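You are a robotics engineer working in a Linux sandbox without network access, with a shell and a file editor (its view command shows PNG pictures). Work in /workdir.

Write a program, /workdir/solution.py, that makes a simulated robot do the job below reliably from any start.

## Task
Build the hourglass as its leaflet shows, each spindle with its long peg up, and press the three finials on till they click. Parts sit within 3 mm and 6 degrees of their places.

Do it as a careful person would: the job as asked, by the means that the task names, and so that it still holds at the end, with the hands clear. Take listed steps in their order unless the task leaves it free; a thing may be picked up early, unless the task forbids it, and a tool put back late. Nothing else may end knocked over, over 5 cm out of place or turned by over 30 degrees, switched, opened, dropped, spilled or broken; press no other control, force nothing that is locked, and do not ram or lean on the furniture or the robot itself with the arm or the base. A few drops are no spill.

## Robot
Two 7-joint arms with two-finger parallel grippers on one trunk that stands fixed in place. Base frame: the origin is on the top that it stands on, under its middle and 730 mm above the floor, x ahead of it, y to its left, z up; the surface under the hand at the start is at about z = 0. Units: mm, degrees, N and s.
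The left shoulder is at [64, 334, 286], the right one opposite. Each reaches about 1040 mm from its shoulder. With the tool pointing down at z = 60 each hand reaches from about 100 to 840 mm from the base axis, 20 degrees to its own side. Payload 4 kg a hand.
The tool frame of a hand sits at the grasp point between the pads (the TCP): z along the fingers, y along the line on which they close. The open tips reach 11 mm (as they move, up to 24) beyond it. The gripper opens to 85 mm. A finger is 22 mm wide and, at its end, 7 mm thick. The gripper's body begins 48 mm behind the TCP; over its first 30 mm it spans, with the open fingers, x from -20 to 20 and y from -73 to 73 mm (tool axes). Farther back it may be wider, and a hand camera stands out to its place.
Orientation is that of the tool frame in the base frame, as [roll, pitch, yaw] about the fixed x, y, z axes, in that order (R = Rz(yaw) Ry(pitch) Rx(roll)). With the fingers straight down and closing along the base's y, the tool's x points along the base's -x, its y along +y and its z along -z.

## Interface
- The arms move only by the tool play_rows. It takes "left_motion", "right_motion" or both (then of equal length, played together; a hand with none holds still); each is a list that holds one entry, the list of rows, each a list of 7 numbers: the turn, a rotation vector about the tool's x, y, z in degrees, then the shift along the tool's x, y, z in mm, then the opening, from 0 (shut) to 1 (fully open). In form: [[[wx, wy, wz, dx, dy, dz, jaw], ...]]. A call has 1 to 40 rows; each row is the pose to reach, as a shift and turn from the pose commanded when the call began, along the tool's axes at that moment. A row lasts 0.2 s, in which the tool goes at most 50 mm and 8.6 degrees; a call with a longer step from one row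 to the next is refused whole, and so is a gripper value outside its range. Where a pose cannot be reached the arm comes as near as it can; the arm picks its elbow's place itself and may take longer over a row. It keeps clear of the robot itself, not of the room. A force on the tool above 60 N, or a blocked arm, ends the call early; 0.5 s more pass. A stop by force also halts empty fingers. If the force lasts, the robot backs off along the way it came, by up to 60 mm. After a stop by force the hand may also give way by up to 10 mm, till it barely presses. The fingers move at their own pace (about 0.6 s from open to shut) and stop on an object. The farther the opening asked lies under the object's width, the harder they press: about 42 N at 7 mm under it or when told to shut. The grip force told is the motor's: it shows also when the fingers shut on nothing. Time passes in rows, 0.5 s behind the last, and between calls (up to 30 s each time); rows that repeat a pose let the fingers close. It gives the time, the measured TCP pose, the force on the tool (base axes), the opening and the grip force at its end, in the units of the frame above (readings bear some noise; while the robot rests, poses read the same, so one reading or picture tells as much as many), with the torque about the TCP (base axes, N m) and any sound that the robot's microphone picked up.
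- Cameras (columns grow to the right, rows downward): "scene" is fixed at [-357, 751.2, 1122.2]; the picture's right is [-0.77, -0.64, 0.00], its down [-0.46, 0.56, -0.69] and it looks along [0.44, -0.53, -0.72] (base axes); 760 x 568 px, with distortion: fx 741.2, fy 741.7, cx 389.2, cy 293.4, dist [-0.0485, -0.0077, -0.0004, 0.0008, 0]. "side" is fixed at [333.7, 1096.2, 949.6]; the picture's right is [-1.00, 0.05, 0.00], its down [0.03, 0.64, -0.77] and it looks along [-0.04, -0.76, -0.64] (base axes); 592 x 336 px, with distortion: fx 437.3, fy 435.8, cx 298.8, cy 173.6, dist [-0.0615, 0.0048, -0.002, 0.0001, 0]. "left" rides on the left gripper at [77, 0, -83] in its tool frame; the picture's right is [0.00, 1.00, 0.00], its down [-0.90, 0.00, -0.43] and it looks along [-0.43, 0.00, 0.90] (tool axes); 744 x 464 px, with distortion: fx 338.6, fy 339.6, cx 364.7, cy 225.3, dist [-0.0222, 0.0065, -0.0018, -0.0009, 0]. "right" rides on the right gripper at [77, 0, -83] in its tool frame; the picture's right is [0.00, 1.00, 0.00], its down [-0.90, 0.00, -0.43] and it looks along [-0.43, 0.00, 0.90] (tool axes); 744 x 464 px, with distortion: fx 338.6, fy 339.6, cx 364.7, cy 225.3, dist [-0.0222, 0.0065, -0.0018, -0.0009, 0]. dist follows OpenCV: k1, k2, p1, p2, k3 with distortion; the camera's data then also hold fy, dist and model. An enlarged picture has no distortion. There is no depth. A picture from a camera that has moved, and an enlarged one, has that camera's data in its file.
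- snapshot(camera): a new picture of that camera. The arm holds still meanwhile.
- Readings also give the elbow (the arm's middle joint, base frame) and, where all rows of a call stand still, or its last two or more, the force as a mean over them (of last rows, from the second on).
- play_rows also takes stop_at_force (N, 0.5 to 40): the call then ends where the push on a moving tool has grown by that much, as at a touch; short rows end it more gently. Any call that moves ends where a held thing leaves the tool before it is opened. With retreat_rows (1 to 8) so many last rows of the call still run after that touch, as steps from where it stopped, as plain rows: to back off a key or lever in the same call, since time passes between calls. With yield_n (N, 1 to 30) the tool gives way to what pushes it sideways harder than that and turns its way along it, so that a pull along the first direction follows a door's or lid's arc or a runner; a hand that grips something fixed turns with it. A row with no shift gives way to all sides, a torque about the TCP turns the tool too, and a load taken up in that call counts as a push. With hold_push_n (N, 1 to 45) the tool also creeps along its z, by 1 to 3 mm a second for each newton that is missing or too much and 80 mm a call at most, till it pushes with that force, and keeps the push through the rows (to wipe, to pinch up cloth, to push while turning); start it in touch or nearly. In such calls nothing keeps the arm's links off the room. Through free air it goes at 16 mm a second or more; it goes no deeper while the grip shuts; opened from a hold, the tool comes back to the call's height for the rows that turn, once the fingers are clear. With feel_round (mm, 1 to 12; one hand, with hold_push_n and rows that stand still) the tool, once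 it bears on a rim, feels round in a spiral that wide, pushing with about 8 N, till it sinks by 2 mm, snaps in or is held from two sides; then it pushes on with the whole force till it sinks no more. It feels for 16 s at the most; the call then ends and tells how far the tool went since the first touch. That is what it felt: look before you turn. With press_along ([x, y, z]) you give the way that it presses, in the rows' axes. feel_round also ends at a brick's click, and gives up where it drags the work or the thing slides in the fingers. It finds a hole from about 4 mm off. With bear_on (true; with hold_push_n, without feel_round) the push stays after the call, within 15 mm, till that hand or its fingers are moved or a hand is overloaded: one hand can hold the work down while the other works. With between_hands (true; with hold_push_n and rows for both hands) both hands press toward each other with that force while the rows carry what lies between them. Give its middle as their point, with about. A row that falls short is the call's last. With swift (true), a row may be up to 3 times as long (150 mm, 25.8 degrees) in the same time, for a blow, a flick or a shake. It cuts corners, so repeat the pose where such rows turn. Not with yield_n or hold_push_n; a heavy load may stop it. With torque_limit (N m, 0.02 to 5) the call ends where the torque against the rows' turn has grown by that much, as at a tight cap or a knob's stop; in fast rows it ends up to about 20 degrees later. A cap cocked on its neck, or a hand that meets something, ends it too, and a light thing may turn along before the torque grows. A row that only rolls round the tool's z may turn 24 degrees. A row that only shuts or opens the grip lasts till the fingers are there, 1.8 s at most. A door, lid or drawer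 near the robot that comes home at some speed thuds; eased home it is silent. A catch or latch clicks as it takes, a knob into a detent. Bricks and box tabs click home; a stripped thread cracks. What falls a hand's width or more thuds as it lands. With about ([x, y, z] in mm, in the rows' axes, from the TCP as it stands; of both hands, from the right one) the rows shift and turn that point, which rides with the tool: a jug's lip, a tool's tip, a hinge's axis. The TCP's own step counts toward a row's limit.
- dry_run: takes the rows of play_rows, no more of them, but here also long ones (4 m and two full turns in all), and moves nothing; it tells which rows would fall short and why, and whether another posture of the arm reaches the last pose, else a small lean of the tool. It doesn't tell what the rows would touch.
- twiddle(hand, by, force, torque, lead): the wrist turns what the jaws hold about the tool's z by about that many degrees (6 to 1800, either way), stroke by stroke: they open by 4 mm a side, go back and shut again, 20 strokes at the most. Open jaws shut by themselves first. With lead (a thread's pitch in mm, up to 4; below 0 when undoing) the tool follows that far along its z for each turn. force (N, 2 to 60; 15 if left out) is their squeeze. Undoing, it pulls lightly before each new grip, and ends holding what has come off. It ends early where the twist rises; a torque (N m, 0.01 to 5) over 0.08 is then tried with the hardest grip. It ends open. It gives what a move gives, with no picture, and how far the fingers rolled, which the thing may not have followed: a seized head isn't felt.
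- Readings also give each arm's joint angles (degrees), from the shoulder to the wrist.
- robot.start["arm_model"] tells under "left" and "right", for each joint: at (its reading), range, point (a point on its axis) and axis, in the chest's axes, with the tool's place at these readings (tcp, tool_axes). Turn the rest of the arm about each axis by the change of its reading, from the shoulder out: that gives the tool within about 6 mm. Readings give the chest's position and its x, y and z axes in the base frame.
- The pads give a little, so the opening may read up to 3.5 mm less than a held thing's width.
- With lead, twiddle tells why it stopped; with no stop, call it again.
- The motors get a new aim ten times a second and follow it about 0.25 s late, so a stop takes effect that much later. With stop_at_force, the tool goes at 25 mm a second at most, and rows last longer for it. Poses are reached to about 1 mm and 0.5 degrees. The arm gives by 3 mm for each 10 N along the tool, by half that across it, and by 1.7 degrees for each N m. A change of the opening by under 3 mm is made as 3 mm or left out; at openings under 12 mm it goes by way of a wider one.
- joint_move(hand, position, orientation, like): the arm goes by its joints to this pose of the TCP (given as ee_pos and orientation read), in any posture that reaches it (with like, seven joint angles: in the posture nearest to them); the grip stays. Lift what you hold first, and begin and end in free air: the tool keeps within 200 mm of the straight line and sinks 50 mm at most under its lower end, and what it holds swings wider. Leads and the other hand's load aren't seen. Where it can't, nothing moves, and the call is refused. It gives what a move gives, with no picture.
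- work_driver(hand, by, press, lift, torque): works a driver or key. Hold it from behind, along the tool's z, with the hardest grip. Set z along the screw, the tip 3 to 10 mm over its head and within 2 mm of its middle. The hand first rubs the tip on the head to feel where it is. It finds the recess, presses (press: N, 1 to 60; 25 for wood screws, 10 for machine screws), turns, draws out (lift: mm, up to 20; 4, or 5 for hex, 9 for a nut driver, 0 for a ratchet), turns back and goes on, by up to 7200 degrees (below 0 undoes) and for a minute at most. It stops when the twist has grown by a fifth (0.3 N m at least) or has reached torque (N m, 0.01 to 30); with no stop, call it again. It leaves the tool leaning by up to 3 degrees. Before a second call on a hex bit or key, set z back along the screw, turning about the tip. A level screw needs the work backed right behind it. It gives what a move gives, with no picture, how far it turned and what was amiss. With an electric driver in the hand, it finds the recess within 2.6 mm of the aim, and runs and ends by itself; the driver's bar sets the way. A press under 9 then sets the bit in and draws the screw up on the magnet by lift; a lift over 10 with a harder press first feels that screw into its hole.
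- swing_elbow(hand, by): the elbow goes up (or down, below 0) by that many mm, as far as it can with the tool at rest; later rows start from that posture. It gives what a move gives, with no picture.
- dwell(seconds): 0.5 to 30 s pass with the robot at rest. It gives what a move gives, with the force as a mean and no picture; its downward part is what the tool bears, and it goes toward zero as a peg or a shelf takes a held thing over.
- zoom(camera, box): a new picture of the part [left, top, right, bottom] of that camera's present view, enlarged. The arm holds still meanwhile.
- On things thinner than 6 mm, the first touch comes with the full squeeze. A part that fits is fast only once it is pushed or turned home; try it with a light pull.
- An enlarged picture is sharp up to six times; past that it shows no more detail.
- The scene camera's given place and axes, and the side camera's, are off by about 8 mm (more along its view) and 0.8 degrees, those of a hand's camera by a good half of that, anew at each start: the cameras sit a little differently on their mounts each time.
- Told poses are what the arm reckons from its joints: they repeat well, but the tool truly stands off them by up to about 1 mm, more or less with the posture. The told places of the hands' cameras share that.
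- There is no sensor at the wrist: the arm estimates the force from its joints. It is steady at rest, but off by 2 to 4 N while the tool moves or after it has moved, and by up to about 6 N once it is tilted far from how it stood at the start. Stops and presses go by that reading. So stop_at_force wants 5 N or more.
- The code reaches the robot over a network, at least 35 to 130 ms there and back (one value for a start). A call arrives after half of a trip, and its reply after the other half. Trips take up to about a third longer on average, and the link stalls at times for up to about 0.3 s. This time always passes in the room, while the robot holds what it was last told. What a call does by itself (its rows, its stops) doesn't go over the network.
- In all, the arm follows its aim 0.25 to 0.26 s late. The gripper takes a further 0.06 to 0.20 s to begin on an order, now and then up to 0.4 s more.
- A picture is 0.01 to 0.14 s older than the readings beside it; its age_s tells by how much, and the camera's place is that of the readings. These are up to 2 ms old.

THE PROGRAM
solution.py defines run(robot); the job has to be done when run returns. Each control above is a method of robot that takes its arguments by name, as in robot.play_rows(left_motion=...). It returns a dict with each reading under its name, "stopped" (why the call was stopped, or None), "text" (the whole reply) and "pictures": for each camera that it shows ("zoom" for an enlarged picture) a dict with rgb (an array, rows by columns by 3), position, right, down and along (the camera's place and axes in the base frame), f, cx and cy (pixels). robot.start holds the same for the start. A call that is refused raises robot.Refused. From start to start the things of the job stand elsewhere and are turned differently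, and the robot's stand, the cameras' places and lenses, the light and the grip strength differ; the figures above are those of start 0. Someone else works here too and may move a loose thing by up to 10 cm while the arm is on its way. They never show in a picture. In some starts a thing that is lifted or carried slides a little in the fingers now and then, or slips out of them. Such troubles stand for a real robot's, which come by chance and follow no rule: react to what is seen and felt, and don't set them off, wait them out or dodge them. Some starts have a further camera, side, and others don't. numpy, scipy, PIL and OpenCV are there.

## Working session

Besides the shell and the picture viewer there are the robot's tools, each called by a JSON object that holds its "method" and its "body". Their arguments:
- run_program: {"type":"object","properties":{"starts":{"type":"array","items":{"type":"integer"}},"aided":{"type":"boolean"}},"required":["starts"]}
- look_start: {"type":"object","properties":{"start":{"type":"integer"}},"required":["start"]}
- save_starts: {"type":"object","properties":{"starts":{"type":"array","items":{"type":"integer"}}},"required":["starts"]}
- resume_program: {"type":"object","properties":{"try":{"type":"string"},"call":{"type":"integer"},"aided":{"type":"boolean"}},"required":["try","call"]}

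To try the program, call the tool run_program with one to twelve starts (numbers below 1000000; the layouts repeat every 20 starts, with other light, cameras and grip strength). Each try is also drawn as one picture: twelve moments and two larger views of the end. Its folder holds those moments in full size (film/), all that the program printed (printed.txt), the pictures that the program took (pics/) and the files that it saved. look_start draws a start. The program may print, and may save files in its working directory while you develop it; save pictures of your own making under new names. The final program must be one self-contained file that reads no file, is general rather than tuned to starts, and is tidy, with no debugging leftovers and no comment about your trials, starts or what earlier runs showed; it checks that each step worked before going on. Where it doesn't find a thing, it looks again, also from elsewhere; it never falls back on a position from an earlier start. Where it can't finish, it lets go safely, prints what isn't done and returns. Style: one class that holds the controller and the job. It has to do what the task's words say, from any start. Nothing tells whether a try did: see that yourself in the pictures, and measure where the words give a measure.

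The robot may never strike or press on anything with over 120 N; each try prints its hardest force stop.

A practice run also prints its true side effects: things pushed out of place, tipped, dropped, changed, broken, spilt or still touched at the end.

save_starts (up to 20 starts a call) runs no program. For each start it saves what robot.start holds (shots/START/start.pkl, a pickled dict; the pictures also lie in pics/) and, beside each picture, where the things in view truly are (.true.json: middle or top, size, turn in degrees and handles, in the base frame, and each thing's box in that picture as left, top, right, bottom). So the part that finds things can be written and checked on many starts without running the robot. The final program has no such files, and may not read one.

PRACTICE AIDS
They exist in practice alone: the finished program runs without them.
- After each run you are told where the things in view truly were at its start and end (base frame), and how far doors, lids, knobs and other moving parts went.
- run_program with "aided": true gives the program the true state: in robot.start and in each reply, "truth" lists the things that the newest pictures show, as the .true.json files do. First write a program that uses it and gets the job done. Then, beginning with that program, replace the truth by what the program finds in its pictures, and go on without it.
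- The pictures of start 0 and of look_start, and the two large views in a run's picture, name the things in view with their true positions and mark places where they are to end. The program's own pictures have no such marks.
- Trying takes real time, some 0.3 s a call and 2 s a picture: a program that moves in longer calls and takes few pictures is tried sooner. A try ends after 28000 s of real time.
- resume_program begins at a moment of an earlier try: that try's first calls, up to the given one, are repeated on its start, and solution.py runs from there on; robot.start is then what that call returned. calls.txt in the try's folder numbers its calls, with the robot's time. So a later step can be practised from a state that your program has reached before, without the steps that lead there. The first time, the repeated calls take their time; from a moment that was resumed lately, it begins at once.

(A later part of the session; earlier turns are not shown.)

```bash
cd /workdir; cat src/30_motion.py src/40_look.py
```

```text
class HourglassBuilder:
    """Finds the parts, moves the arms and puts the hourglass together."""

    def __init__(self, robot):
        self.robot = robot
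        self.state = dict(robot.start)
        chest = np.array(self.state['chest position'])
        self.arms = {hand: arm_from_model(self.state['arm_model'][hand], chest) for hand in HANDS}
        self.aim = {hand: self.tool(hand) for hand in HANDS}
        self.jaw = dict.fromkeys(HANDS, JAW_SPAN)
        self.load = dict.fromkeys(HANDS)
        self.parts, self.serial = [], itertools.count(1)
        self.room, self.cradle, self.cloud, self.clutter = [], [], np.zeros((0, 3)), None
        self.calibrated = set()
        self.pictures = {hand: robot.start['pictures'][hand] for hand in HANDS}
        self.mount = {hand: np.linalg.inv(self.tool(hand)) @ camera_pose(self.pictures[hand]) for hand in HANDS}
        self.random = np.random.default_rng(0)

    # ------------------------------------------------------------------------------------ readings

    def call(self, control, **arguments):
        reply = getattr(self.robot, control)(**arguments)
        self.state.update(reply)
        return reply

    def tool(self, hand):
        rotation = Rotation.from_euler('xyz', self.state[hand + '_orientation'], degrees=True).as_matrix()
        return pose_of(self.state[hand + '_ee_pos'], rotation)

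    def posture(self, hand):
        return np.array(self.state[hand + '_joint angles'])

    def force(self, hand):
        return np.array(self.state[hand + '_ft_force'])

    # ------------------------------------------------------------------------------ keeping clear

    def trunk(self):
        """The parts of the robot that don't move: the camera stand and the base of each arm."""
        pole = pose_of([10, 0, 85], turn([0, -14, 0]))
        solids = [cylinder('stand', np.eye(4), 50, 0, 70), block('stand', [-105, -28, 55], [86, 28, 102]),
                  cylinder('stand', pole, 26, 0, 650), cylinder('stand', pole, 110, 650, 950)]
        for hand, arm in self.arms.items():
            solids += [cylinder(hand, pose_of(arm.shoulder), *bulk) for bulk in ((50, -286, -70), (64, -70, 50))]
        return solids

    def solids(self):
        """Everything that stands still, as cylinders and blocks."""
        held = [load.part.name for load in self.load.values() if load]
        parts = [cylinder(part.name, part.pose, *bulk) for part in self.parts if part.name not in held
                 for bulk in BULK[part.kind]]
        return [block('table', [-2000, -2000, -100], [2000, 2000, 0])] + self.trunk() + parts + self.cradle + self.room

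    def balls(self, hand, postures, opening, load):
        """The moving part of an arm as balls: centres, radii, which are tips, and how many are of the links."""
        tools, places, _ = forward(self.arms[hand], postures)
        shoulder, elbow, wrist = places[:, 1, None], places[:, 3, None], places[:, 5, None]
        links = np.concatenate([shoulder + (elbow - shoulder) * np.linspace(0.3, 1, 6)[:, None],
                                elbow + (wrist - elbow) * np.linspace(0.2, 1, 5)[:, None]], 1)
        local, tips = hand_balls(opening or (load.width if load else 0), load)
        centres = np.concatenate([links, local[:, :3] @ tools[:, :3, :3].transpose(0, 2, 1) + tools[:, None, :3, 3]], 1)
        radii = np.r_[50, 50, 50, 52, 56, 58, 54, 48, 44, 48, 52, local[:, 3]]
        return centres, radii, np.r_[np.zeros(links.shape[1], bool), tips]

    def arm_now(self, hand):
        centres, radii, _ = self.balls(hand, self.posture(hand), self.jaw[hand], self.load[hand])
        return centres[0], radii

    def clearance(self, hand, postures, opening, load, touch=(), other=None):
        """The least gap for each posture. Tips may touch the things named; other: balls of the other arm."""
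        centres, radii, tips = self.balls(hand, postures, opening, load)
        least = np.full(len(centres), 200.0)
        for solid in self.solids():
            if not (load and solid[0] == load.part.name):
                some = ~tips if solid[0] in touch else slice(8 if solid[0] == hand else 0, None)
                least = np.minimum(least, (distance_to_solid(centres[:, some], solid) - radii[some]).min(1))
        if self.clutter:
            least = np.minimum(least, (self.clutter.query(centres, distance_upper_bound=110)[0] - radii).min(1))
        own = np.linalg.norm(centres[:, 12:, None] - centres[:, None, :3], axis=3) - radii[12:, None] - radii[:3]
        least = np.minimum(least, own.min((1, 2)))
        if other is not None:
            least = np.minimum(least, gaps_to_balls(centres, radii, *other))
        return least

    # ------------------------------------------------------------------------------------ planning

    def plan(self, hand, strokes, opening, load=None, touch=(), costs=0.0, other=None, least=4.0):
        """Chooses among strokes, each a list of tool poses, and finds the postures for it.

        Returns None if no stroke is both within reach and clear.
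        """
        arm, strokes = self.arms[hand], np.array(strokes)
        postures, index = rough_postures(arm, strokes[:, -1])
        keep = joint_room(arm, postures).min(1) > -5
        postures, index = postures[keep], index[keep]
        track, cost = np.zeros((len(index), 0, 7)), (costs + np.zeros(len(strokes)))[index]
        for step in reversed(range(strokes.shape[1])):
            if not len(index):
                return None
            postures, arrived = follow(arm, postures, strokes[index, step])
            track = np.concatenate([postures[:, None], track], 1)
            keep = arrived & (joint_room(arm, postures) > [8, 5, 8, 3, 8, 5, 8]).all(1)
            postures, index, track, cost = postures[keep], index[keep], track[keep], cost[keep]
        if not len(index):
            return None
        cost = cost + np.max([awkwardness(arm, track[:, step]) for step in range(track.shape[1])], 0)
        cost += np.abs(track[:, 0] - self.posture(hand)) @ [0.12, 0.12, 0.12, 0.05, 0.08, 0.08, 0.04]
        cost += np.maximum(620 - forward(arm, track[:, -1])[1][:, 3, 2], 0) / 8
        best = None
        for batch in np.array_split(np.argsort(cost), 1 + len(cost) // 150):
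            if best and best.cost < cost[batch[0]]:
                break
            gaps = self.clearance(hand, track[batch].reshape(-1, 7), opening, load, touch, other).reshape(len(batch), -1)
            total = cost[batch] + 2.5 * np.maximum(30 - gaps.min(1), 0) + 2 * np.maximum(30 - gaps[:, 0], 0)
            total[(gaps.min(1) < least) | (gaps[:, 0] < least + 6)] = np.inf
            pick = np.argmin(total)
            if total[pick] < (best.cost if best else np.inf):
                chosen = batch[pick]
                best = SimpleNamespace(hand=hand, cost=total[pick], index=index[chosen], poses=strokes[index[chosen]],
                                       track=track[chosen], opening=opening, load=load)
        return best

    def route(self, hand, goal):
        """Postures that lead to the goal along clear straight lines in joint space, or None."""
        arm, start, other = self.arms[hand], self.posture(hand), self.arm_now(OTHER[hand])

        def gaps(postures):
            return self.clearance(hand, postures, self.jaw[hand], self.load[hand], other=other)

        ends = np.array([start, goal])
        at_ends = gaps(ends)

        def clear(a, b):
            line = np.linspace(a, b, 2 + int(np.abs(b - a) @ [1, 1, 0.8, 0.8, 0.5, 0.5, 0.2] / 3))
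            wanted = np.minimum(25, (at_ends - 3 + np.abs(line[:, None] - ends).max(2) / 2).min(1))
            return all((gaps(line[some]) >= wanted[some]).all() for some in (slice(None, None, 6), slice(None)))

        def length(*way):
            return np.linalg.norm(np.diff([start, *way, goal], axis=0) * [1, 1, 1, 1, 0.7, 0.7, 0.3], axis=1).sum()

        if clear(start, goal):
            return [goal]
        leaving, arriving = [], []
        for spread in (8, 15, 25, 40, 60):
            vias = start + (goal - start) * self.random.uniform(0, 1, (120, 1)) + self.random.normal(0, spread, (120, 7))
            vias = vias[joint_room(arm, vias).min(1) > 6]
            for via in sorted(vias[gaps(vias) > 35], key=length)[:30] if len(vias) else []:
                leaves, arrives = clear(start, via), clear(via, goal)
                if leaves and arrives:
                    return [via, goal]
                leaving += [via] * leaves
                arriving += [via] * arrives
            for first, second in sorted(itertools.product(leaving, arriving), key=lambda way: length(*way))[:25]:
                if clear(first, second):
                    return [first, second, goal]
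        return None

    # -------------------------------------------------------------------------------------- moving

    def hop(self, hand, goal, depth=0):
        """A straight move in joint space, in pieces so short that the tool hardly leaves its chord."""
        start = self.posture(hand)
        tools = forward(self.arms[hand], np.linspace(start, goal, 11))[0]
        places = tools[:, :3, 3]
        bulge = np.linalg.norm(places - np.linspace(places[0], places[-1], 11), axis=1).max()
        if depth > 3 or (bulge < 90 and places[:, 2].min() > places[[0, -1], 2].min() - 30):
            angles = Rotation.from_matrix(tools[-1, :3, :3]).as_euler('xyz', degrees=True)
            try:
                reply = self.call('joint_move', hand=hand, position=places[-1].tolist(), orientation=angles.tolist(),
                                  like=goal.tolist())
                return self.after_move(hand, tools[-1], reply)
            except self.robot.Refused:
                if depth > 2:
                    raise Blocked(f'the {hand} arm refuses its way') from None
        self.hop(hand, (start + goal) / 2, depth + 1)
        return self.hop(hand, goal, depth + 1)

    def after_move(self, hand, goal, reply):
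        self.aim[hand] = self.tool(hand) if reply['stopped'] else goal
        if reply['stopped']:
            raise Setback(f'the {hand} arm was stopped: {reply["stopped"]}')

    def swept_by(self, plan):
        centres, radii, _ = self.balls(plan.hand, plan.track, plan.opening, plan.load)
        return centres.reshape(-1, 3), np.tile(radii, len(centres))

    def in_the_way(self, plan):
        """Whether the other arm stands in the way of a planned stroke."""
        centres, radii = self.arm_now(OTHER[plan.hand])
        return gaps_to_balls(centres[None], radii, *self.swept_by(plan))[0] < 45

    def make_room(self, plan):
        if self.in_the_way(plan):
            self.park(OTHER[plan.hand], self.swept_by(plan))

    def park(self, hand, keep_off=None):
        """Raises an arm to a resting place on its own side."""
        side = np.sign(self.arms[hand].shoulder[1])
        spots = list(itertools.product((150, 240, 330, 440), side * np.array([100, 200, 300, 430, 580]), (400, 520, 640)))
        poses = [[pose_of(spot, axes_from(-UP, x))] for spot in spots for x in ([1, 0, 0], [0, 1, 0], [0, -1, 0])]
        costs = np.repeat([abs(abs(y) - 430) / 10 for _, y, _ in spots], 3)
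        other = self.arm_now(OTHER[hand])
        if keep_off is not None:
            other = np.r_[other[0], keep_off[0]], np.r_[other[1], keep_off[1] + 25]
        plan = self.plan(hand, poses, self.jaw[hand], self.load[hand], costs=costs, other=other, least=10)
        way = plan and self.route(hand, plan.track[0])
        if not way:
            raise Blocked(f'no resting place for the {hand} arm')
        for posture in way:
            self.hop(hand, posture)

    def travel(self, plan, make_room=True):
        """Brings an arm to the start of a planned stroke."""
        hand = plan.hand
        if make_room:
            self.make_room(plan)
        way = self.route(hand, plan.track[0])
        if not way and make_room:
            sweep = np.linspace(self.posture(hand), plan.track[0], 6)
            self.make_room(SimpleNamespace(**vars(plan) | {'track': np.r_[sweep, plan.track]}))
            way = self.route(hand, plan.track[0])
        if not way:
            raise Blocked(f'no clear way for the {hand} arm')
        for posture in way:
            self.hop(hand, posture)

    def travel_by_best(self, plans):
        """Travels by the cheapest of some plans that there is a way to, and returns it."""
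        for plan in sorted(plans, key=lambda plan: plan.cost):
            with contextlib.suppress(Blocked):
                self.travel(plan)
                return plan
        raise Blocked('neither arm gets there')

    def slide(self, hand, goal=None, pace=30.0, opening=None, wait=0, **options):
        """Moves the tool along a straight line, by pace mm a row, and sets the fingers."""
        goal = self.aim[hand] if goal is None else goal
        if opening is not None:
            self.jaw[hand] = opening
        shift, twist = gap_between(self.aim[hand], goal)
        count = int(np.clip(np.ceil(max(np.linalg.norm(shift) / pace, np.linalg.norm(twist) / 6)), 1, 40 - wait))
        shares = np.minimum(np.arange(1, count + wait + 1) / count, 1)
        rows = [[*(twist * share).tolist(), *(shift * share).tolist(), self.jaw[hand] / JAW_SPAN] for share in shares]
        reply = self.call('play_rows', **{hand + '_motion': [rows]}, **options)
        arrived = not reply['stopped'] and np.linalg.norm(self.tool(hand)[:3, 3] - goal[:3, 3]) < 2.5
        self.aim[hand] = goal if arrived else self.tool(hand)
        return reply


    # ------------------------------------------------------------------------------------- looking

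    def view(self, hand, bodies=None, margin=12):
        """A new view from a hand's camera; given bodies, an enlarged one of them."""
        eye = self.tool(hand) @ self.mount[hand]
        if bodies:
            wide = self.pictures[hand]
            size = np.array(np.shape(wide['rgb'])[1::-1])
            lens = np.array([[wide['f'], 0, wide['cx']], [0, wide['f'], wide['cy']], [0, 0, 1]])
            points = np.concatenate([carry_over(pose, rings_of(kind)) for kind, pose in bodies])
            pixels = np.clip(project(SimpleNamespace(pose=eye, lens=lens), points), 0, size)
            spare = margin * wide['f'] / np.linalg.norm(points.mean(0) - eye[:3, 3])
            half = size / 2 * np.clip(((np.ptp(pixels, axis=0) + 2 * spare) / size).max(), 0.2, 0.99)
            middle = np.clip((pixels.min(0) + pixels.max(0)) / 2, half, size - half)
            box = np.r_[middle - half, middle + half].astype(int).tolist()
            view = view_of(self.call('zoom', camera=hand, box=box)['pictures']['zoom'])
        else:
            view = view_of(self.call('snapshot', camera=hand)['pictures'][hand])
        tool, width = self.tool(hand), self.state[hand + '_width']
        view.pose, view.fingers = tool @ self.mount[hand], finger_blocks(tool, width)
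        view.balls = [np.concatenate(column) for column in zip(*map(self.arm_now, HANDS))]
        view.blind = covered_by(view, *view.balls)
        return view

    def in_sight(self, eyes, target, ignore=()):
        """Whether nothing stands between each eye and the target."""
        ways = target + (np.asarray(eyes) - target)[:, None] * np.linspace(0.08, 0.9, 30)[:, None]
        clear = np.ones(len(ways), bool)
        for solid in self.solids():
            if solid[0] not in ('table', 'unknown', 'wall', *ignore):
                clear &= distance_to_solid(ways, solid).min(1) > 5
        return clear & (self.clutter.query(ways, distance_upper_bound=20)[0].min(1) > 12 if self.clutter else True)

    def watch(self, target, distances, steps=((0, 0, 0),), hands=HANDS, ignore=()):
        """Brings a hand's camera to look down at a target, with room for some steps in the camera's axes."""
        ways = [turn([0, 0, bearing]) @ turn([0, lean, 0]) @ UP for lean in (10, 25, 42) for bearing in range(0, 360, 45)]
        eyes = np.array([target + way * distance for way in ways for distance in distances])
        costs = np.array([angle_between(way, UP) / 2 for way in ways for _ in distances])
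        costs += 100 * ~self.in_sight(eyes, target, ignore)
        cameras = [pose_of(eye, axes_from(target - eye, [1, 0, 0]) @ turn([0, 0, roll]) @ turn([-10, 0, 0]))
                   for eye in eyes for roll in range(0, 360, 60)]
        plans = []
        for hand in hands:
            strokes = [[camera @ pose_of(step) @ np.linalg.inv(self.mount[hand]) for step in steps] for camera in cameras]
            plan = self.plan(hand, strokes, JAW_SPAN, self.load[hand], costs=np.repeat(costs, 6), least=10)
            if plan:
                plan.cost += 40 * self.in_the_way(plan)
                plans.append(plan)
        return self.travel_by_best(plans)

    # ---------------------------------------------------------------------- finding room and parts

    def fence_in(self):
        """Until the walls are seen, the arms keep within the room that they take up now, high over the table."""
        centres, radii = (np.concatenate(column) for column in zip(*map(self.arm_now, HANDS)))
        self.room = [block('unknown', [-2000, -2000, 0], [2000, 2000, 280])]
        for heading in range(-120, 121, 15):
            reach = (centres @ turn([0, 0, heading])[:, 0] + radii).max()
            self.room.append(block('wall', [reach + 25, -3000, 0], [4000, 3000, 2000], spin(heading)))
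        for hand in HANDS:
            inward = shifted(self.aim[hand], np.r_[-60 * unit(self.aim[hand][:2, 3]), 20])
            self.slide(hand, inward, opening=JAW_SPAN)
            self.slide(hand, shifted(inward, UP * max(350 - inward[2, 3], 0)))

    def map_room(self, views):
        """Adds what three views show to the cloud of things round about, and finds the walls in it."""
        points = 10 * np.unique(np.round(stereo_points(views[1], views[::2]) / 10), axis=0)
        centres, radii = views[1].balls
        keep = (np.linalg.norm(points[:, None] - centres, axis=2) - radii).min(1, initial=99) > 30
        for solid in self.trunk():
            keep &= distance_to_solid(points, solid) > 50
        self.cloud = np.unique(np.r_[self.cloud, points[keep & (points[:, 2] > -20)]], axis=0)
        walls = walls_among(self.cloud) if len(self.cloud) > 200 else []
        if any(seen for _, _, seen in walls):
            self.room = [solid for solid in self.room if solid[0] == 'unknown']
            for heading, distance, _ in walls:
                self.room += [block('wall', [distance - 5, -3000, 0], [4000, 3000, 2000], spin(heading)),
                              block('wall', [distance - SILL[0], -3000, SILL[1]], [4000, 3000, SILL[2]], spin(heading))]
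        self.sort_cloud()

    def sort_cloud(self):
        """Takes the parts out of the cloud; what stands tall in the rest is clutter to keep clear of."""
        for part in self.parts:
            for bulk in BULK[part.kind]:
                self.cloud = self.cloud[distance_to_solid(self.cloud, cylinder('', part.pose, *bulk)) > 32]
        tall = self.cloud[self.cloud[:, 2] > 40]
        if len(tall) > 20:
            self.clutter = cKDTree(tall[cKDTree(tall).query_ball_point(tall, 30, return_length=True) > 12])

    def missing(self):
        return [kind for kind, count in COUNTS.items() if sum(part.kind == kind for part in self.parts) < count]

    def recognise(self, views, wanted, near=None, within=0):
        """The fits of the wanted things that the views show, one for each place, the best first."""
        fits, tried = [], []
        for overlap, kind, pose in sightings(views[0], wanted):
            centre = centre_of(kind, pose)
            if near is not None and np.linalg.norm((centre - near)[:2]) > within or self.behind_clutter(views[0], centre):
                continue
            rivals = [rival for rival in tried if np.linalg.norm(centre_of(*rival[:2]) - centre) < 30]
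            if len(rivals) > 7 or any(overlap < earlier - 0.15 or other == kind and abs(place[2, 3] - pose[2, 3]) < 1
                                      and angle_between(place[:3, 2], pose[:3, 2]) < 25 for other, place, earlier in rivals):
                continue
            tried.append((kind, pose, overlap))
            if kind in ('foot', 'top') and len(wanted[kind][0]) == 1:
                pose = turned_to_holes(views[0], kind, pose)
            fit = self.refine(views, wanted[kind][0], pose, (4, 4, 0.5 if self.calibrated else 4, 0.1, 0.1, 5))
            if fit.share > LEAST_SHARE[kind]:
                fits.append(fit)
        best = []
        for fit in sorted(fits, key=lambda fit: (LEAST_SHARE[fit.kind] - fit.share) * fit.count):
            if not any(overlapping(fit, other) for other in best):
                best.append(fit)
        return best

    def behind_clutter(self, view, centre):
        """Whether clutter covers a place, so that what seems to stand there is a picture on a leaflet."""
        ways = np.linspace([centre, centre], [view.pose[:3, 3], centre + 300 * UP], 60).reshape(-1, 3)
        return bool(self.clutter) and self.clutter.query(ways[ways[:, 2] > 2 * centre[2] + 22])[0].min(initial=99) < 9

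    def refine(self, views, bodies, pose, slack, screens=(), reach=3.0, **options):
        """The fit of some bodies (kind, place within the pose) to the views, from a pose nearby."""
        placed = [(kind, pose @ place) for kind, place in bodies]
        fit = fit_edges(views, placed, pose_of(centre_of(*placed[0])), slack, screens, reach, **options)
        fit.kind, fit.pose = bodies[0][0], fit.move @ pose
        return fit

    def scan(self, target, distances=(480, 580, 680), hands=HANDS):
        """Maps the room round a target and notes the missing parts that are seen there."""
        plan = self.watch(np.array(target, float), distances, ((45, 0, 0), (0, 0, 0), (0, 45, 0)), hands)
        views = []
        for pose in plan.poses:
            self.slide(plan.hand, pose, opening=JAW_SPAN, wait=1)
            views.append(self.view(plan.hand))
        self.map_room(views)
        self.note_parts(views)

    def note_parts(self, views):
        for turned in (views, views[::-1]):
            kinds = self.missing()
            kinds += ['foot', 'top'] * bool({'foot', 'top'} & set(kinds))
            for fit in self.recognise(turned, {kind: ([(kind, np.eye(4))], RESTS[kind][:1]) for kind in kinds}):
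                if fit.kind in ('foot', 'top') and fit.kind not in self.missing():
                    fit.kind = 'top' if fit.kind == 'foot' else 'foot'
                if fit.kind in self.missing() and not any(overlapping(fit, part) for part in self.parts):
                    self.parts.append(SimpleNamespace(kind=fit.kind, name=f'{fit.kind} {next(self.serial)}', pose=fit.pose, place=None))
                    self.sort_cloud()

    def survey(self):
        """Looks over the whole table, from high up."""
        self.fence_in()
        stations = [(self.aim[hand][:3, 3] * [1, 1, 0] + [80, 0, 0], [hand]) for hand in HANDS]
        for number, (target, hands) in enumerate(stations + [((x, y, 0), HANDS) for x, y in STATIONS]):
            if number < 7 or self.missing():
                with contextlib.suppress(Setback):
                    self.scan(target, hands=hands)
        self.room = [solid for solid in self.room if solid[0] != 'unknown']
```

```bash
cd /workdir; cat dev/harness.py dev/coll2.py dev/vis.py dev/build.sh; cat dev/fake.py
```

```text
import pickle,time,sys,traceback
np.set_printoptions(precision=2,suppress=True,linewidth=170)
KIND={'hourglass foot':'foot','cork seat':'seat','sand glass':'glass','knobbed hourglass top':'top','turned spindle':'spindle','acorn finial':'finial'}
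MID={'foot':11,'seat':7,'glass':72,'top':16,'spindle':6.5,'finial':12.5}
class Logged(HourglassBuilder):
    n=0; verbose=True
    def __init__(self,robot):
        super().__init__(robot); self.meta=[]; self.tag=''
    def call(self,control,**a):
        try: r=super().call(control,**a)
        except self.robot.Refused as e:
            print('   REFUSED',control,str(e)[:150]); raise
        h=a.get('hand') or ('left' if 'left_motion' in a else 'right' if 'right_motion' in a else None)
        self.n+=1
        if h and self.verbose:
            S=self.state; extra=[l[:160] for l in r['text'].split('\n') if not l.startswith(('t:','left_','right_','chest','truth')) and 'joints allow' not in l]
            print(f"  #{self.n} {control[:5]} {h[0]} t{S['t']:.0f}",S[h+'_ee_pos'],'F',S[h+'_ft_force'],'w',S[h+'_width'],extra or '')
        return r
    def view(self,hand,*a,**k):
        v=super().view(hand,*a,**k); v.n=self.n
        self.meta.append(dict(n=self.n,tag=self.tag,hand=hand,pose=v.pose,tool=self.tool(hand),fingers=v.fingers,balls=v.balls,truth=self.state.get('truth'),parts=[(p.kind,p.pose.copy(),p.place is not None) for p in self.parts],load=self.load[hand] and (self.load[hand].part.kind,self.load[hand].pose.copy())))
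        return v
    def true_off(self,kind,pose):
        self.known=getattr(self,'known',{})
        ts=[t for t in self.state.get('truth') or [] if KIND.get(t['name'])==kind]
        if not ts: return 'untold'
        c=carry_over(pose,[0,0,MID[kind]]); t=min(ts,key=lambda t:np.linalg.norm(t['centre']-c)); s=f"off {np.round(c-t['centre'],1)}"
        if kind in('foot','top'): s+=f" yaw {(yaw_of(pose)-t['yaw']-90+60)%120-60:.1f}"
        if kind=='spindle' and abs(pose[2,2])<.5: s+=f" yaw {(np.degrees(np.arctan2(pose[1,2],pose[0,2]))-t['yaw']-90+180)%360-180:.1f}"
        return s+f" tilt {angle_between(pose[:3,2],UP):.1f}/{t['tilt']}"
def logged_run(cls,robot):
    t=time.time(); out=sys.stdout; sys.stdout=open('log.txt','w',buffering=1); d=cls(robot)
    try: m=d.job()
    except Exception as e: traceback.print_exc(file=sys.stdout); m=repr(e)
    pickle.dump(d.meta,open('meta.pkl','wb'))
    sys.stdout.close(); sys.stdout=out; print(m,'real',round(time.time()-t),'cpu',round(time.process_time()))
class Dev(Logged):
    def map_room(self,views):
        super().map_room(views); print('  walls',len(self.cloud),[(h,int(d),s) for h,d,s in (walls_among(self.cloud) if len(self.cloud)>200 else [])])
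    def recognise(self,*a,**k):
        t=time.time(); r=super().recognise(*a,**k)
        for f in r: print(f'    seen {f.kind} {f.share:.2f}',f.pose[:3,3].round(),self.true_off(f.kind,f.pose))
        print(f'    ({time.time()-t:.1f}s)'); return r
    def job(self):
        self.verbose=False; self.tag='survey'; self.survey(); print('missing',self.missing())
        for kind in ('foot','top','seat','glass','finial','spindle'):
            ps=[p for p in self.parts if p.kind==kind]
            if not ps: continue
            p=max(ps,key=lambda p:-abs(p.pose[0,3]-330)); c=centre_of(kind,p.pose); d=260 if kind=='glass' else 200
            h='left' if c[1]>100 else 'right'
            for lean,bears in((5,range(0,360,45)),(28,range(0,120,30)),(28,range(180,300,30)),(52,range(0,360,30)),(68,range(0,360,30))):
                eyes=np.array([c+turn([0,0,b])@turn([0,lean,0])@UP*d*f for b in bears for f in(1,1.4)]); ok=self.in_sight(eyes,c,[p.name,'cradle'])
                st=[[pose_of(e,axes_from(c-e,[1,0,0])@turn([0,0,r])@turn([-10,0,0]))@np.linalg.inv(self.mount[h])] for e in eyes[ok] for r in range(0,360,30)]
                pl=st and self.plan(h,st,85,least=20)
                if not pl: print('no',kind,lean); continue
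                try: self.travel(pl)
                except Blocked as e: print(e); continue
                self.slide(h,wait=1); self.tag=f'close {kind} {lean}'; self.view(h,[(kind,p.pose)],15); self.meta[-1]['target']=(kind,p.pose)
        return 'missing '+str(self.missing())
def run(robot): logged_run(Dev,robot)
import sys; sys.path[:0]=['.','dev']
import pickle,time,json,cv2,numpy as np
from mont import mont; from lay import things
import solution as S
from types import SimpleNamespace
np.set_printoptions(precision=2,suppress=True,linewidth=170)
def loadv(path):
    path=path.replace('.png',''); d=json.load(open(path+'.json')); d['rgb']=cv2.imread(path+'.png')[:,:,::-1]
    v=S.view_of(d); v.blind=np.zeros(v.shades.shape[:2],bool); return v
def bgr(v):
    L=v.shades@np.linalg.inv(np.array([[1,1,1/3],[0,-2,1/3],[-1,1,1/3]])); im=np.exp(L)-6
    return np.ascontiguousarray(np.clip(im*(200/np.quantile(im,.98)),0,255)[:,:,::-1]).astype(np.uint8)
def draw(v,bodies,screens=(),im=None,col=None,k=1,reach=.5):
    im=cv2.resize(bgr(v),None,fx=k,fy=k,interpolation=cv2.INTER_CUBIC) if im is None else im
    p,a=S.visible_edges(v,bodies,list(screens))
    if len(p)<2: return im
    t,w=S.nearest_steps(v,p,a,reach)
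    for q,ww in zip(S.project(v,p),w): cv2.circle(im,tuple((((q+.5)*k-.5)*8).astype(int)),8,col or ((0,255,0) if ww>.4 else (0,0,255)),-1,cv2.LINE_AA,3)
    return im
def crop(v,im,bodies,k=1,pad=15):
    p=np.concatenate([S.project(v,S.edges_of(kd,ps,v.pose[:3,3])[0]) for kd,ps in bodies])*k
    lo=np.maximum(p.min(0)-pad,0).astype(int); hi=(p.max(0)+pad).astype(int); return im[lo[1]:hi[1],lo[0]:hi[0]]
def fitbox(im,w,h):
    f=min(w/im.shape[1],h/im.shape[0]); return cv2.resize(im,None,fx=f,fy=f,interpolation=cv2.INTER_AREA if f<1 else cv2.INTER_CUBIC)
KIND={'hourglass foot':'foot','cork seat':'seat','sand glass':'glass','knobbed hourglass top':'top','turned spindle':'spindle','acorn finial':'finial'}
def true_pose(t):
    k=KIND[t['name']]; c=np.array(t['centre'],float)
    if k=='spindle':
        ax=S.turn([0,0,t['yaw']])@[0,1,0]; return S.pose_of(c-6.5*ax,S.axes_from(ax,S.UP))
    return S.pose_of(c*[1,1,0])@S.spin(t['yaw']+90)
def true_parts(s): return [(KIND[t['name']],true_pose(t)) for t in things(s) if t['name'] in KIND]
#!/bin/bash
cd /workdir; cat src/[1-8]*.py "$@" > solution.py
"""A kinematic stand-in for the robot: no pictures, no contact."""
import pickle,numpy as np,sys
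from scipy.spatial.transform import Rotation
class Fake:
    class Refused(Exception): pass
    def __init__(s,S,start):
        s.S=S; s.start=pickle.load(open(f'/workdir/shots/{start}/start.pkl','rb')); s.st=dict(s.start); s.n=0
        s.arms={h:S.arm_from_model(s.start['arm_model'][h],np.array(s.start['chest position'])) for h in S.HANDS}
    def rep(s):
        s.n+=1; return dict(s.st,stopped=None,text='')
    def set(s,h,q):
        T=s.S.forward(s.arms[h],q)[0][0]
        s.st[h+'_joint angles']=list(q); s.st[h+'_ee_pos']=T[:3,3].tolist(); s.st[h+'_orientation']=Rotation.from_matrix(T[:3,:3]).as_euler('xyz',degrees=True).tolist()
    def joint_move(s,hand,position,orientation,like): s.set(hand,np.array(like)); return s.rep()
    def play_rows(s,**a):
        for h in s.S.HANDS:
            if h+'_motion' in a:
                q=np.array([s.st[h+'_joint angles']]); T0=s.S.forward(s.arms[h],q)[0][0]
                for row in a[h+'_motion'][0]:
                    q,ok=s.S.follow(s.arms[h],q,(T0@s.S.pose_of(row[3:6],s.S.turn(row[:3])))[None])
                s.set(h,q[0]); s.st[h+'_width']=row[6]*85
        return s.rep()
    def snapshot(s,camera): return s.rep()
    def dwell(s,seconds): return s.rep()
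    def zoom(s,camera,box): return dict(s.rep(),pictures={'zoom':s.start['pictures'][camera]})
```

```bash
cd /workdir; cat dev/job0.py; for s in 2 10 12 16 9; do echo "== $s"; grep -v "^\[" runs/010_start$s/log.txt | grep -E "wall|seen|missing" | cut -c1-170 | head -40; done
```

```text
GRIP['glass']=(53.,92.)
ROUND=np.arange(0,360,15)
TILTS=(0,12,-12,24,-24,36,-36)
class Dev(HourglassBuilder):
    def call(self,control,**a):
        t=time.time()
        try: r=super().call(control,**a)
        except self.robot.Refused as e:
            print('   REFUSED',control,e); raise
        h=a.get('hand') or ('left' if 'left_motion' in a else 'right' if 'right_motion' in a else None)
        self.n=getattr(self,'n',0)+1
        if h:
            S=self.state; extra=[l for l in r['text'].split('\n') if not l.startswith(('t:','left_','right_','chest')) and 'joints allow' not in l]
            print(f"  #{self.n} {control[:5]} {h[0]} t{S['t']}",S[h+'_ee_pos'],'F',S[h+'_ft_force'],'w',S[h+'_width'],'q',np.round(S[h+'_joint angles']).astype(int).tolist(),extra or '',self.inhand(h))
        return r
    def inhand(self,h):
        L=self.load[h]
        if not L: return ''
        n={'seat':'cork','glass':'sand','top':'knobbed','spindle':'turned spindle'}.get(L.kind,L.kind)
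        c={'seat':7,'glass':72,'top':16,'spindle':6.5,'finial':12.5}[L.kind]
        T=self.tool(h); e=carry_over(T@L.pose,[0,0,c])
        ts=[t for t in self.state['truth'] if n in t['name']]
        if not ts: return 'unseen'
        t=min(ts,key=lambda t:np.linalg.norm(t['centre']-e))
        return f"HELD {np.round(T[:3,:3].T@(t['centre']-e),1)} tilt {t['tilt']} vs {angle_between((T@L.pose)[:3,2],UP):.0f} grip {self.state[h+'_grip_force']}"
    def true(self,*names):
        for t in self.state['truth']:
            if any(n in t['name'] for n in names): print('      TRUE',t['name'],t['centre'],t['yaw'],t['tilt'],t['foot_top_z'])
    def from_truth(self):
        K={'hourglass foot':'foot','cork seat':'seat','sand glass':'glass','knobbed hourglass top':'top','turned spindle':'spindle','acorn finial':'finial'}
        xs=[];ys=[-390]
        for t in self.state['truth']:
            c=np.array(t['centre'],float)
            if t['name'] in K:
                k=K[t['name']]
                if k=='spindle':
                    ax=turn([0,0,t['yaw']])@[0,1,0]; p=pose_of(c-6.5*ax,axes_from(ax,UP))
                else: p=pose_of(c*[1,1,0])@spin(t['yaw']+90)
                self.parts.append(SimpleNamespace(kind=k,name=k+str(len(self.parts)),pose=p)); xs.append(c[0]+100); ys.append(c[1]-110)
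            elif t['name']=='hourglass leaflet':
                p=pose_of(c*[1,1,0])@spin(t['yaw'])
                self.room+=[block('leaflet',[-212,0,-10],[212,60,310],p@pose_of([0,-96.5,0],turn([-30,0,0]))),block('leaflet',[-212,-40,0],[212,97,100],p)]
                cs=carry_over(p,[[a,b,0] for a in(-210,210) for b in(-96,96)]); xs.append(cs[:,0].max()); ys.append(cs[:,1].min())
            elif 'cradle' in t['name']: self.room.append(block('cradle',[-67,-68,0],[67,68,17],pose_of(c*[1,1,0])@spin(t['yaw'])))
        self.room+=[block('wall',[max(xs),-2000,0],[2000,2000,2000]),block('wall',[-2000,-2000,0],[2000,min(ys),2000])]
        print('walls',max(xs),min(ys))
    def of(self,k): return [p for p in self.parts if p.kind==k]
    def scene(self,P,rad=110,cam='scene'):
        p=self.robot.start['pictures'][cam]; M=np.array([p['right'],p['down'],p['along']])
        v=M@(np.array(P)-p['position']); u=p['f']*v[0]/v[2]+p['cx']; w=p['f']*v[1]/v[2]+p['cy']; r=rad*p['f']/v[2]
        try: self.call('zoom',camera=cam,box=[int(u-r*1.33),int(w-r),int(u+r*1.33),int(w+r)])
        except Exception as e: pass
    def take_plan(self,hand,part,grasps,costs=0.):
        st=[[shifted(part.pose@g,UP*z) for z in(70,25,0)] for g in grasps]
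        return self.plan(hand,st,GRIP[part.kind][0]+20,touch=('table',part.name,'cradle'),costs=costs)
    def put_plan(self,hand,part,held,target,spins,rise):
        st=[[shifted(target@spin(s)@np.linalg.inv(held),UP*z) for z in(rise,rise/2,0)] for s in spins]
        load=SimpleNamespace(part=part,kind=part.kind,pose=held)
        return self.plan(hand,st,GRIP[part.kind][0]+12,load,touch=['table']+[p.name for p in self.built])
    def take(self,plan,part):
        h=plan.hand; self.travel(plan); self.slide(h,plan.poses[1],opening=plan.opening)
        self.slide(h,plan.poses[2],pace=8,wait=1); self.slide(h,opening=0,wait=3)
        self.jaw[h]=0
        self.load[h]=SimpleNamespace(part=part,kind=part.kind,pose=np.linalg.inv(self.tool(h))@part.pose)
        self.load[h].pose=np.linalg.inv(plan.poses[2])@part.pose
        self.slide(h,plan.poses[0],pace=20); pass
    def balls(self,hand,postures,opening,load):
        return super().balls(hand,postures,opening if opening>0 or load is None else GRIP[load.kind][0],load)
    def put(self,h,part,target,spins,rise,depth):
        plan=self.put_plan(h,part,self.load[h].pose,target,spins,rise); self.travel(plan)
        g=plan.poses[-1]
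        self.slide(h,shifted(g,UP*(depth+4)),pace=15,wait=1); pass
        self.slide(h,shifted(g,UP*-3),pace=2,stop_at_force=10)
        print('   left to go',self.tool(h)[:3,3]-g[:3,3])
        if self.tool(h)[2,3]-g[2,3]>2:
            self.scene(g[:3,3]-UP*50)
            along=(self.tool(h)[:3,:3].T@-UP).tolist()
            if part.kind=='finial': self.slide(h,wait=8,hold_push_n=45,press_along=along)
            else: self.slide(h,wait=2,hold_push_n=10,feel_round=3,press_along=along)
            print('   left to go',self.tool(h)[:3,3]-g[:3,3])
        self.slide(h,self.tool(h),opening=GRIP[part.kind][0]+12,wait=2)
        part.pose=g@self.load[h].pose; self.load[h]=None; self.built.append(part)
        self.slide(h,shifted(g,UP*(60)),pace=15)
        pass; self.true({'seat':'cork','glass':'sand','top':'knobbed','spindle':'turned spindle'}.get(part.kind,part.kind),'foot')
    def fit(self,part,target,rise,depth):
        print('==',part.name)
        spins=[0,120,240] if part.kind=='top' else ROUND
        best=None
        for tilt in TILTS:
            if best and best[0]<2*abs(tilt)+40: break
            for h in HANDS:
                for off in (range(0,120,15) if part.kind=='top' else [0]):
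                    g=spin(off)@grasp_on(part.kind,tilt)
                    a=self.take_plan(h,part,[spin(s)@g for s in spins])
                    b=a and self.put_plan(h,part,np.linalg.inv(g),target,spins,rise)
                    if b and (not best or a.cost+b.cost+2*abs(tilt)<best[0]): best=(a.cost+b.cost+2*abs(tilt),a,tilt)
        print('  plan',best[0],best[1].hand,best[2])
        self.take(best[1],part); self.put(best[1].hand,part,target,spins,rise,depth)
    def spindle(self,part,target):
        print('==',part.name)
        gs=[pose_of([13.5+0.7,0,-7.5],axes_from([-1,0,0],[0,0,s])) for s in(1,-1)]
        self.take(self.take_plan('left',part,gs),part)
        for tilt in TILTS:
            g=grasp_on('spindle',tilt)
            if self.put_plan('right',part,np.linalg.inv(g),target,ROUND,45): break
        held=self.load['left'].pose; best=None
        for H in [(380,100,200),(380,0,220),(330,150,200)]:
            for ax in ([0,-1,1],[-.4,-1,1],[0,-1,1.7]):
                S=pose_of(H,axes_from(ax,UP))
                st=[[S@spin(s)@np.linalg.inv(held)@pose_of([0,0,-z]) for z in(0,)] for s in(-30,0,30)]
                a=self.plan('left',st,18,self.load['left'],least=20)
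                if not a: continue
                S=a.poses[-1]@held
                c,r,tips=self.balls('left',a.track,18,None)
                st=[[shifted(S@spin(s)@g,S[:3,2]*z) for z in(70,0)] for s in(90,270)]
                b=self.plan('right',st,40,other=(c[0],r),least=5)
                if b and (not best or a.cost+b.cost<best[0]): best=(a.cost+b.cost,a,b,H,ax)
        _,a,b,H,ax=best; print('  handover',best[0],H,ax,tilt)
        self.travel(a); self.travel(b,False); self.slide('right',opening=40,wait=1)
        pass
        self.slide('right',b.poses[1],pace=12,wait=1); self.scene(H,130)
        self.slide('right',opening=0,wait=3); self.slide('left',opening=40,wait=2)
        self.load['right']=SimpleNamespace(part=part,kind='spindle',pose=np.linalg.inv(g)); self.load['left']=None
        self.slide('left',self.aim['left']@pose_of([0,0,-70]),pace=20); self.true('turned spindle')
        pass
        self.put('right',part,target,ROUND,45,11)
    def job(self):
        self.from_truth(); foot=self.of('foot')[0]; self.built=[foot]; F=foot.pose
        self.fit(self.of('seat')[0],shifted(F,UP*17),60,5)
        self.fit(self.of('glass')[0],shifted(F,UP*21),50,10)
        for k,p in enumerate(self.of('spindle')): self.spindle(p,F@spin(120*k)@pose_of([45,0,22+71]))
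        self.scene(F[:3,3]+UP*100)
        self.fit(self.of('top')[0],shifted(F,UP*164),70,24)
        self.scene(F[:3,3]+UP*100)
        for k,p in enumerate(self.of('finial')): self.fit(p,F@spin(120*k)@pose_of([45,0,178]),60,11)
        self.scene(F[:3,3]+UP*100)
import time
np.set_printoptions(precision=2,suppress=True,linewidth=170)
def run(robot):
    import sys,traceback
    t=time.time(); out=sys.stdout; sys.stdout=open('log.txt','w')
    try: Dev(robot).job(); m='ok'
    except Exception as e: traceback.print_exc(file=sys.stdout); m=repr(e)
    sys.stdout.close(); sys.stdout=out; print(m,'real',time.time()-t)
== 2
  walls 4872 [(-85, 179, False), (5, 1016, False), (95, 1628, False)]
    seen foot 0.76 [466. 116.  -2.] off [ 0.8 -0.5 -1.8] yaw 0.1 tilt 1.3/0
    seen spindle 0.77 [365. 390.  18.] off [ 1.5  0.  -2.9] yaw -0.0 tilt 89.2/90
    seen spindle 0.77 [343. 345.  18.] off [ 0.4 -0.  -3.2] yaw 0.0 tilt 89.3/90
    seen spindle 0.77 [320. 300.  17.] off [ 0.  -0.1 -4.2] yaw 0.1 tilt 89.3/90
    seen finial 0.78 [214. 179.   8.] off [7.3 4.8 8. ] tilt 0.1/0
    seen seat 0.79 [296.  33.   9.] off [5.4 7.8 8.8] tilt 0.3/0
    seen finial 0.74 [294. 197.   8.] off [5.8 3.9 7.8] tilt 0.1/0
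    seen finial 0.78 [214. 179.   8.] off [7.3 4.8 8. ] tilt 0.1/0
    seen finial 0.74 [294. 197.   8.] off [5.7 3.7 7.6] tilt 0.1/0
  walls 8093 [(-90, 600, False), (0, 760, True), (90, 1670, False)]
    seen foot 0.74 [460. 114.   3.] off [-4.4 -2.1  2.7] yaw 0.2 tilt 0.6/0
    seen top 0.76 [ 426. -211.    6.] off [-4.7 -0.4  6. ] yaw -0.5 tilt 0.2/0
    seen finial 0.68 [284. 189.  10.] off [-4.4 -4.   9.5] tilt 0.0/0
    seen finial 0.68 [284. 189.  10.] off [-4.4 -4.   9.3] tilt 0.0/0
  walls 10134 [(-90, 760, False), (0, 760, True), (90, 1660, False)]
    seen glass 0.56 [ 257. -148.    4.] off [-3.9 -0.9  3.9] tilt 0.9/0
    seen finial 0.75 [164. -13.  10.] off [-4.1 -1.3  9.3] tilt 0.1/0
  walls 11632 [(-90, 750, False), (0, 760, True), (90, 1660, False)]
  walls 14766 [(-89, 805, True), (1, 760, True), (91, 1630, False)]
  walls 15655 [(-89, 805, True), (1, 760, True), (91, 1630, False)]
missing []
== 10
  walls 2532 [(-63, 794, False), (27, 560, True), (117, 451, False)]
    seen glass 0.57 [ 284. -115.    1.] off [ 1.1 -7.9  1.1] tilt 0.7/0
    seen finial 0.77 [168. -35.   6.] off [ 4.2 -7.8  5.6] tilt 0.0/0
    seen spindle 0.72 [216. 192.  18.] off [-1.1 -6.  -3. ] yaw -0.3 tilt 89.9/90
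    seen finial 0.76 [168. -35.   6.] off [ 4.4 -7.8  5.9] tilt 0.0/0
  walls 5192 [(-66, 1294, False), (24, 570, True), (114, 468, False)]
    seen top 0.75 [ 449. -302.   13.] off [-1.9 -2.5 12.9] yaw -0.2 tilt 0.4/0
    seen spindle 0.77 [264. 108.  21.] off [ 1.2 -1.3  0.2] yaw -0.3 tilt 90.4/90
    seen spindle 0.76 [241. 153.  21.] off [ 0.9 -0.5 -0.4] yaw -0.6 tilt 90.2/90
    seen foot 0.69 [ 247. -266.   15.] off [ 3.8 -2.5 14.9] yaw -0.1 tilt 0.6/0
    seen finial 0.75 [169. -32.  12.] off [ 4.7 -5.2 11.1] tilt 0.0/0
    seen finial 0.73 [132. -86.  13.] off [ 5.4 -4.5 12.1] tilt 0.1/0
    seen finial 0.75 [169. -32.  11.] off [ 4.7 -5.1 10.9] tilt 0.0/0
    seen finial 0.73 [132. -85.  13.] off [ 5.3 -4.5 12. ] tilt 0.1/0
  walls 8888 [(-45, 1040, True), (45, 545, True)]
    seen finial 0.74 [164. -28.   1.] off [-0.4 -0.6  0.3] tilt 0.0/0
    seen seat 0.60 [ 156. -171.   -8.] off [-5.2  0.9 -8. ] tilt 0.6/0
    seen finial 0.73 [127. -83.   2.] off [ 0.2 -1.8  1.8] tilt 0.0/0
    seen finial 0.74 [164. -28.   1.] off [-0.4 -0.5  0.3] tilt 0.0/0
    seen finial 0.73 [127. -83.   2.] off [ 0.  -1.6  1.5] tilt 0.0/0
  walls 9132 [(-45, 1040, True), (45, 545, True)]
    seen finial 0.78 [ 27. 221.   7.] off [  3.6 -10.3   6.3] tilt 0.0/0
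    seen finial 0.76 [167. -33.  11.] off [ 3.3 -6.4 11. ] tilt 0.1/0
    seen finial 0.71 [131. -88.  12.] off [ 3.7 -6.6 11.9] tilt 0.1/0
  walls 9747 [(-45, 1040, True), (45, 545, True)]
  walls 10441 [(-45, 1040, True), (45, 545, True)]
  walls 11556 [(-45, 1040, True), (45, 545, True)]
missing []
== 12
  walls 4409 [(-71, 764, False), (19, 555, True), (109, 409, False)]
    seen top 0.73 [ 487. -263.   11.] off [ 5.8  4.1 11.3] yaw -0.0 tilt 0.4/0
    seen foot 0.67 [ 236. -323.    7.] off [7.6 2.5 7.4] yaw 1.0 tilt 0.7/0
    seen spindle 0.71 [258. -54.  24.] off [2.5 1.9 2.9] yaw -0.3 tilt 89.6/90
    seen spindle 0.71 [229. -12.  23.] off [2.4 2.6 2.2] yaw -0.4 tilt 89.6/90
    seen spindle 0.70 [200.  29.  23.] off [1.4 2.8 1.8] yaw -0.2 tilt 89.7/90
    seen finial 0.75 [ 74. 120.   5.] off [4.1 1.1 4.6] tilt 0.0/0
    seen seat 0.58 [389. -99.   9.] off [5.9 1.8 9. ] tilt 0.2/0
    seen finial 0.64 [399. 125.   8.] off [4.3 0.8 8. ] tilt 0.0/0
    seen finial 0.61 [ 289. -159.    6.] off [5.1 1.9 5. ] tilt 0.0/0
  walls 4957 [(-69, 1098, False), (21, 1162, False), (111, 393, False)]
    seen glass 0.53 [ 437. -464.    2.] off [-0.7 -0.1  2.3] tilt 0.2/0
  walls 9344 [(-45, 1340, False), (45, 550, True)]
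  walls 10744 [(-45, 1324, False), (45, 550, True)]
  walls 12042 [(-45, 1308, False), (45, 550, True)]
  walls 13258 [(-45, 1317, False), (45, 550, True)]
  walls 15333 [(-45, 1298, False), (45, 550, True)]
missing []
== 16
  walls 4695 [(-90, 400, False), (0, 655, True), (90, 1410, False)]
    seen spindle 0.74 [359. 189.  18.] off [ 1.6  3.  -3. ] yaw 0.2 tilt 89.3/90
    seen spindle 0.74 [344. 141.  19.] off [ 1.7  1.9 -2.1] yaw 0.2 tilt 89.2/90
    seen spindle 0.71 [375. 236.  18.] off [ 1.6  3.3 -2.6] yaw 0.2 tilt 89.3/90
  walls 6116 [(-90, 880, False), (0, 655, True), (90, 1404, False)]
    seen top 0.66 [ 340. -156.   18.] off [ 50.7 289.9  17.8] yaw -48.1 tilt 0.3/0
    seen top 0.58 [ 290. -439.   10.] off [ 0.4  7.4 10. ] yaw 0.8 tilt 0.5/0
    seen seat 0.56 [ 100. -185.   15.] off [ 3.   5.3 15. ] tilt 0.3/0
    seen finial 0.65 [254.   7.  13.] off [ 1.   4.6 12.6] tilt 0.1/0
    seen finial 0.64 [ 206. -206.   13.] off [ 2.   5.8 12.8] tilt 0.1/0
    seen finial 0.65 [254.   7.  13.] off [ 1.1  4.6 12.8] tilt 0.1/0
    seen finial 0.64 [ 206. -206.   13.] off [ 2.   5.8 12.9] tilt 0.1/0
    seen finial 0.65 [141. -14.  14.] off [ 1.4  5.  13.1] tilt 0.1/0
  walls 6565 [(-90, 880, False), (0, 655, True), (90, 1400, False)]
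  walls 7325 [(-90, 810, False), (0, 655, True), (90, 1400, False)]
    seen glass 0.48 [ 177. -289.   10.] off [-0.3 -1.9 10.2] tilt 0.4/0
  walls 7781 [(-90, 810, False), (0, 655, True), (90, 1390, False)]
  walls 8314 [(-90, 890, False), (0, 655, True), (90, 1384, False)]
  walls 10817 [(-90, 880, False), (0, 655, True), (90, 1480, False)]
missing []
== 9
  walls 3943 [(-90, 790, False), (0, 655, True), (90, 470, False)]
    seen foot 0.76 [ 243. -301.    9.] off [ 1.9 -1.7  9.2] yaw 0.0 tilt 1.0/0
    seen spindle 0.79 [ 319. -172.   25.] off [-0.2  0.8  4.3] yaw 0.1 tilt 89.5/90
    seen spindle 0.78 [ 321. -121.   24.] off [-0.9  1.7  3.5] yaw 0.2 tilt 89.6/90
    seen spindle 0.75 [322. -71.  25.] off [-1.4  1.9  3.7] yaw 0.3 tilt 89.7/90
    seen seat 0.75 [ 153. -458.   16.] off [ 6.3 -2.2 15.9] tilt 0.2/0
    seen top 0.53 [  75. -593.   -6.] off [-2.5  1.  -6.5] yaw 13.2 tilt 1.0/0
    seen finial 0.81 [278.  18.  10.] off [ 0.3 -3.7  9. ] tilt 0.1/0
    seen finial 0.79 [  13. -130.   12.] off [ 3.5 -5.6 11.4] tilt 0.0/0
    seen finial 0.75 [ 414. -314.   14.] off [ 1.5 -2.4 13.9] tilt 0.1/0
    seen glass 0.36 [ 550. -624.    4.] off [434.9 180.9   4.5] tilt 0.5/0
  walls 6291 [(-89, 794, False), (1, 645, True), (91, 752, False)]
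  walls 7930 [(-89, 791, False), (1, 645, True), (91, 752, False)]
  walls 9933 [(-89, 786, False), (1, 645, True), (91, 1167, False)]
  walls 11777 [(-90, 1010, False), (0, 650, True), (90, 1151, False)]
  walls 14860 [(-90, 1000, False), (0, 655, True), (90, 1220, False)]
missing []
```

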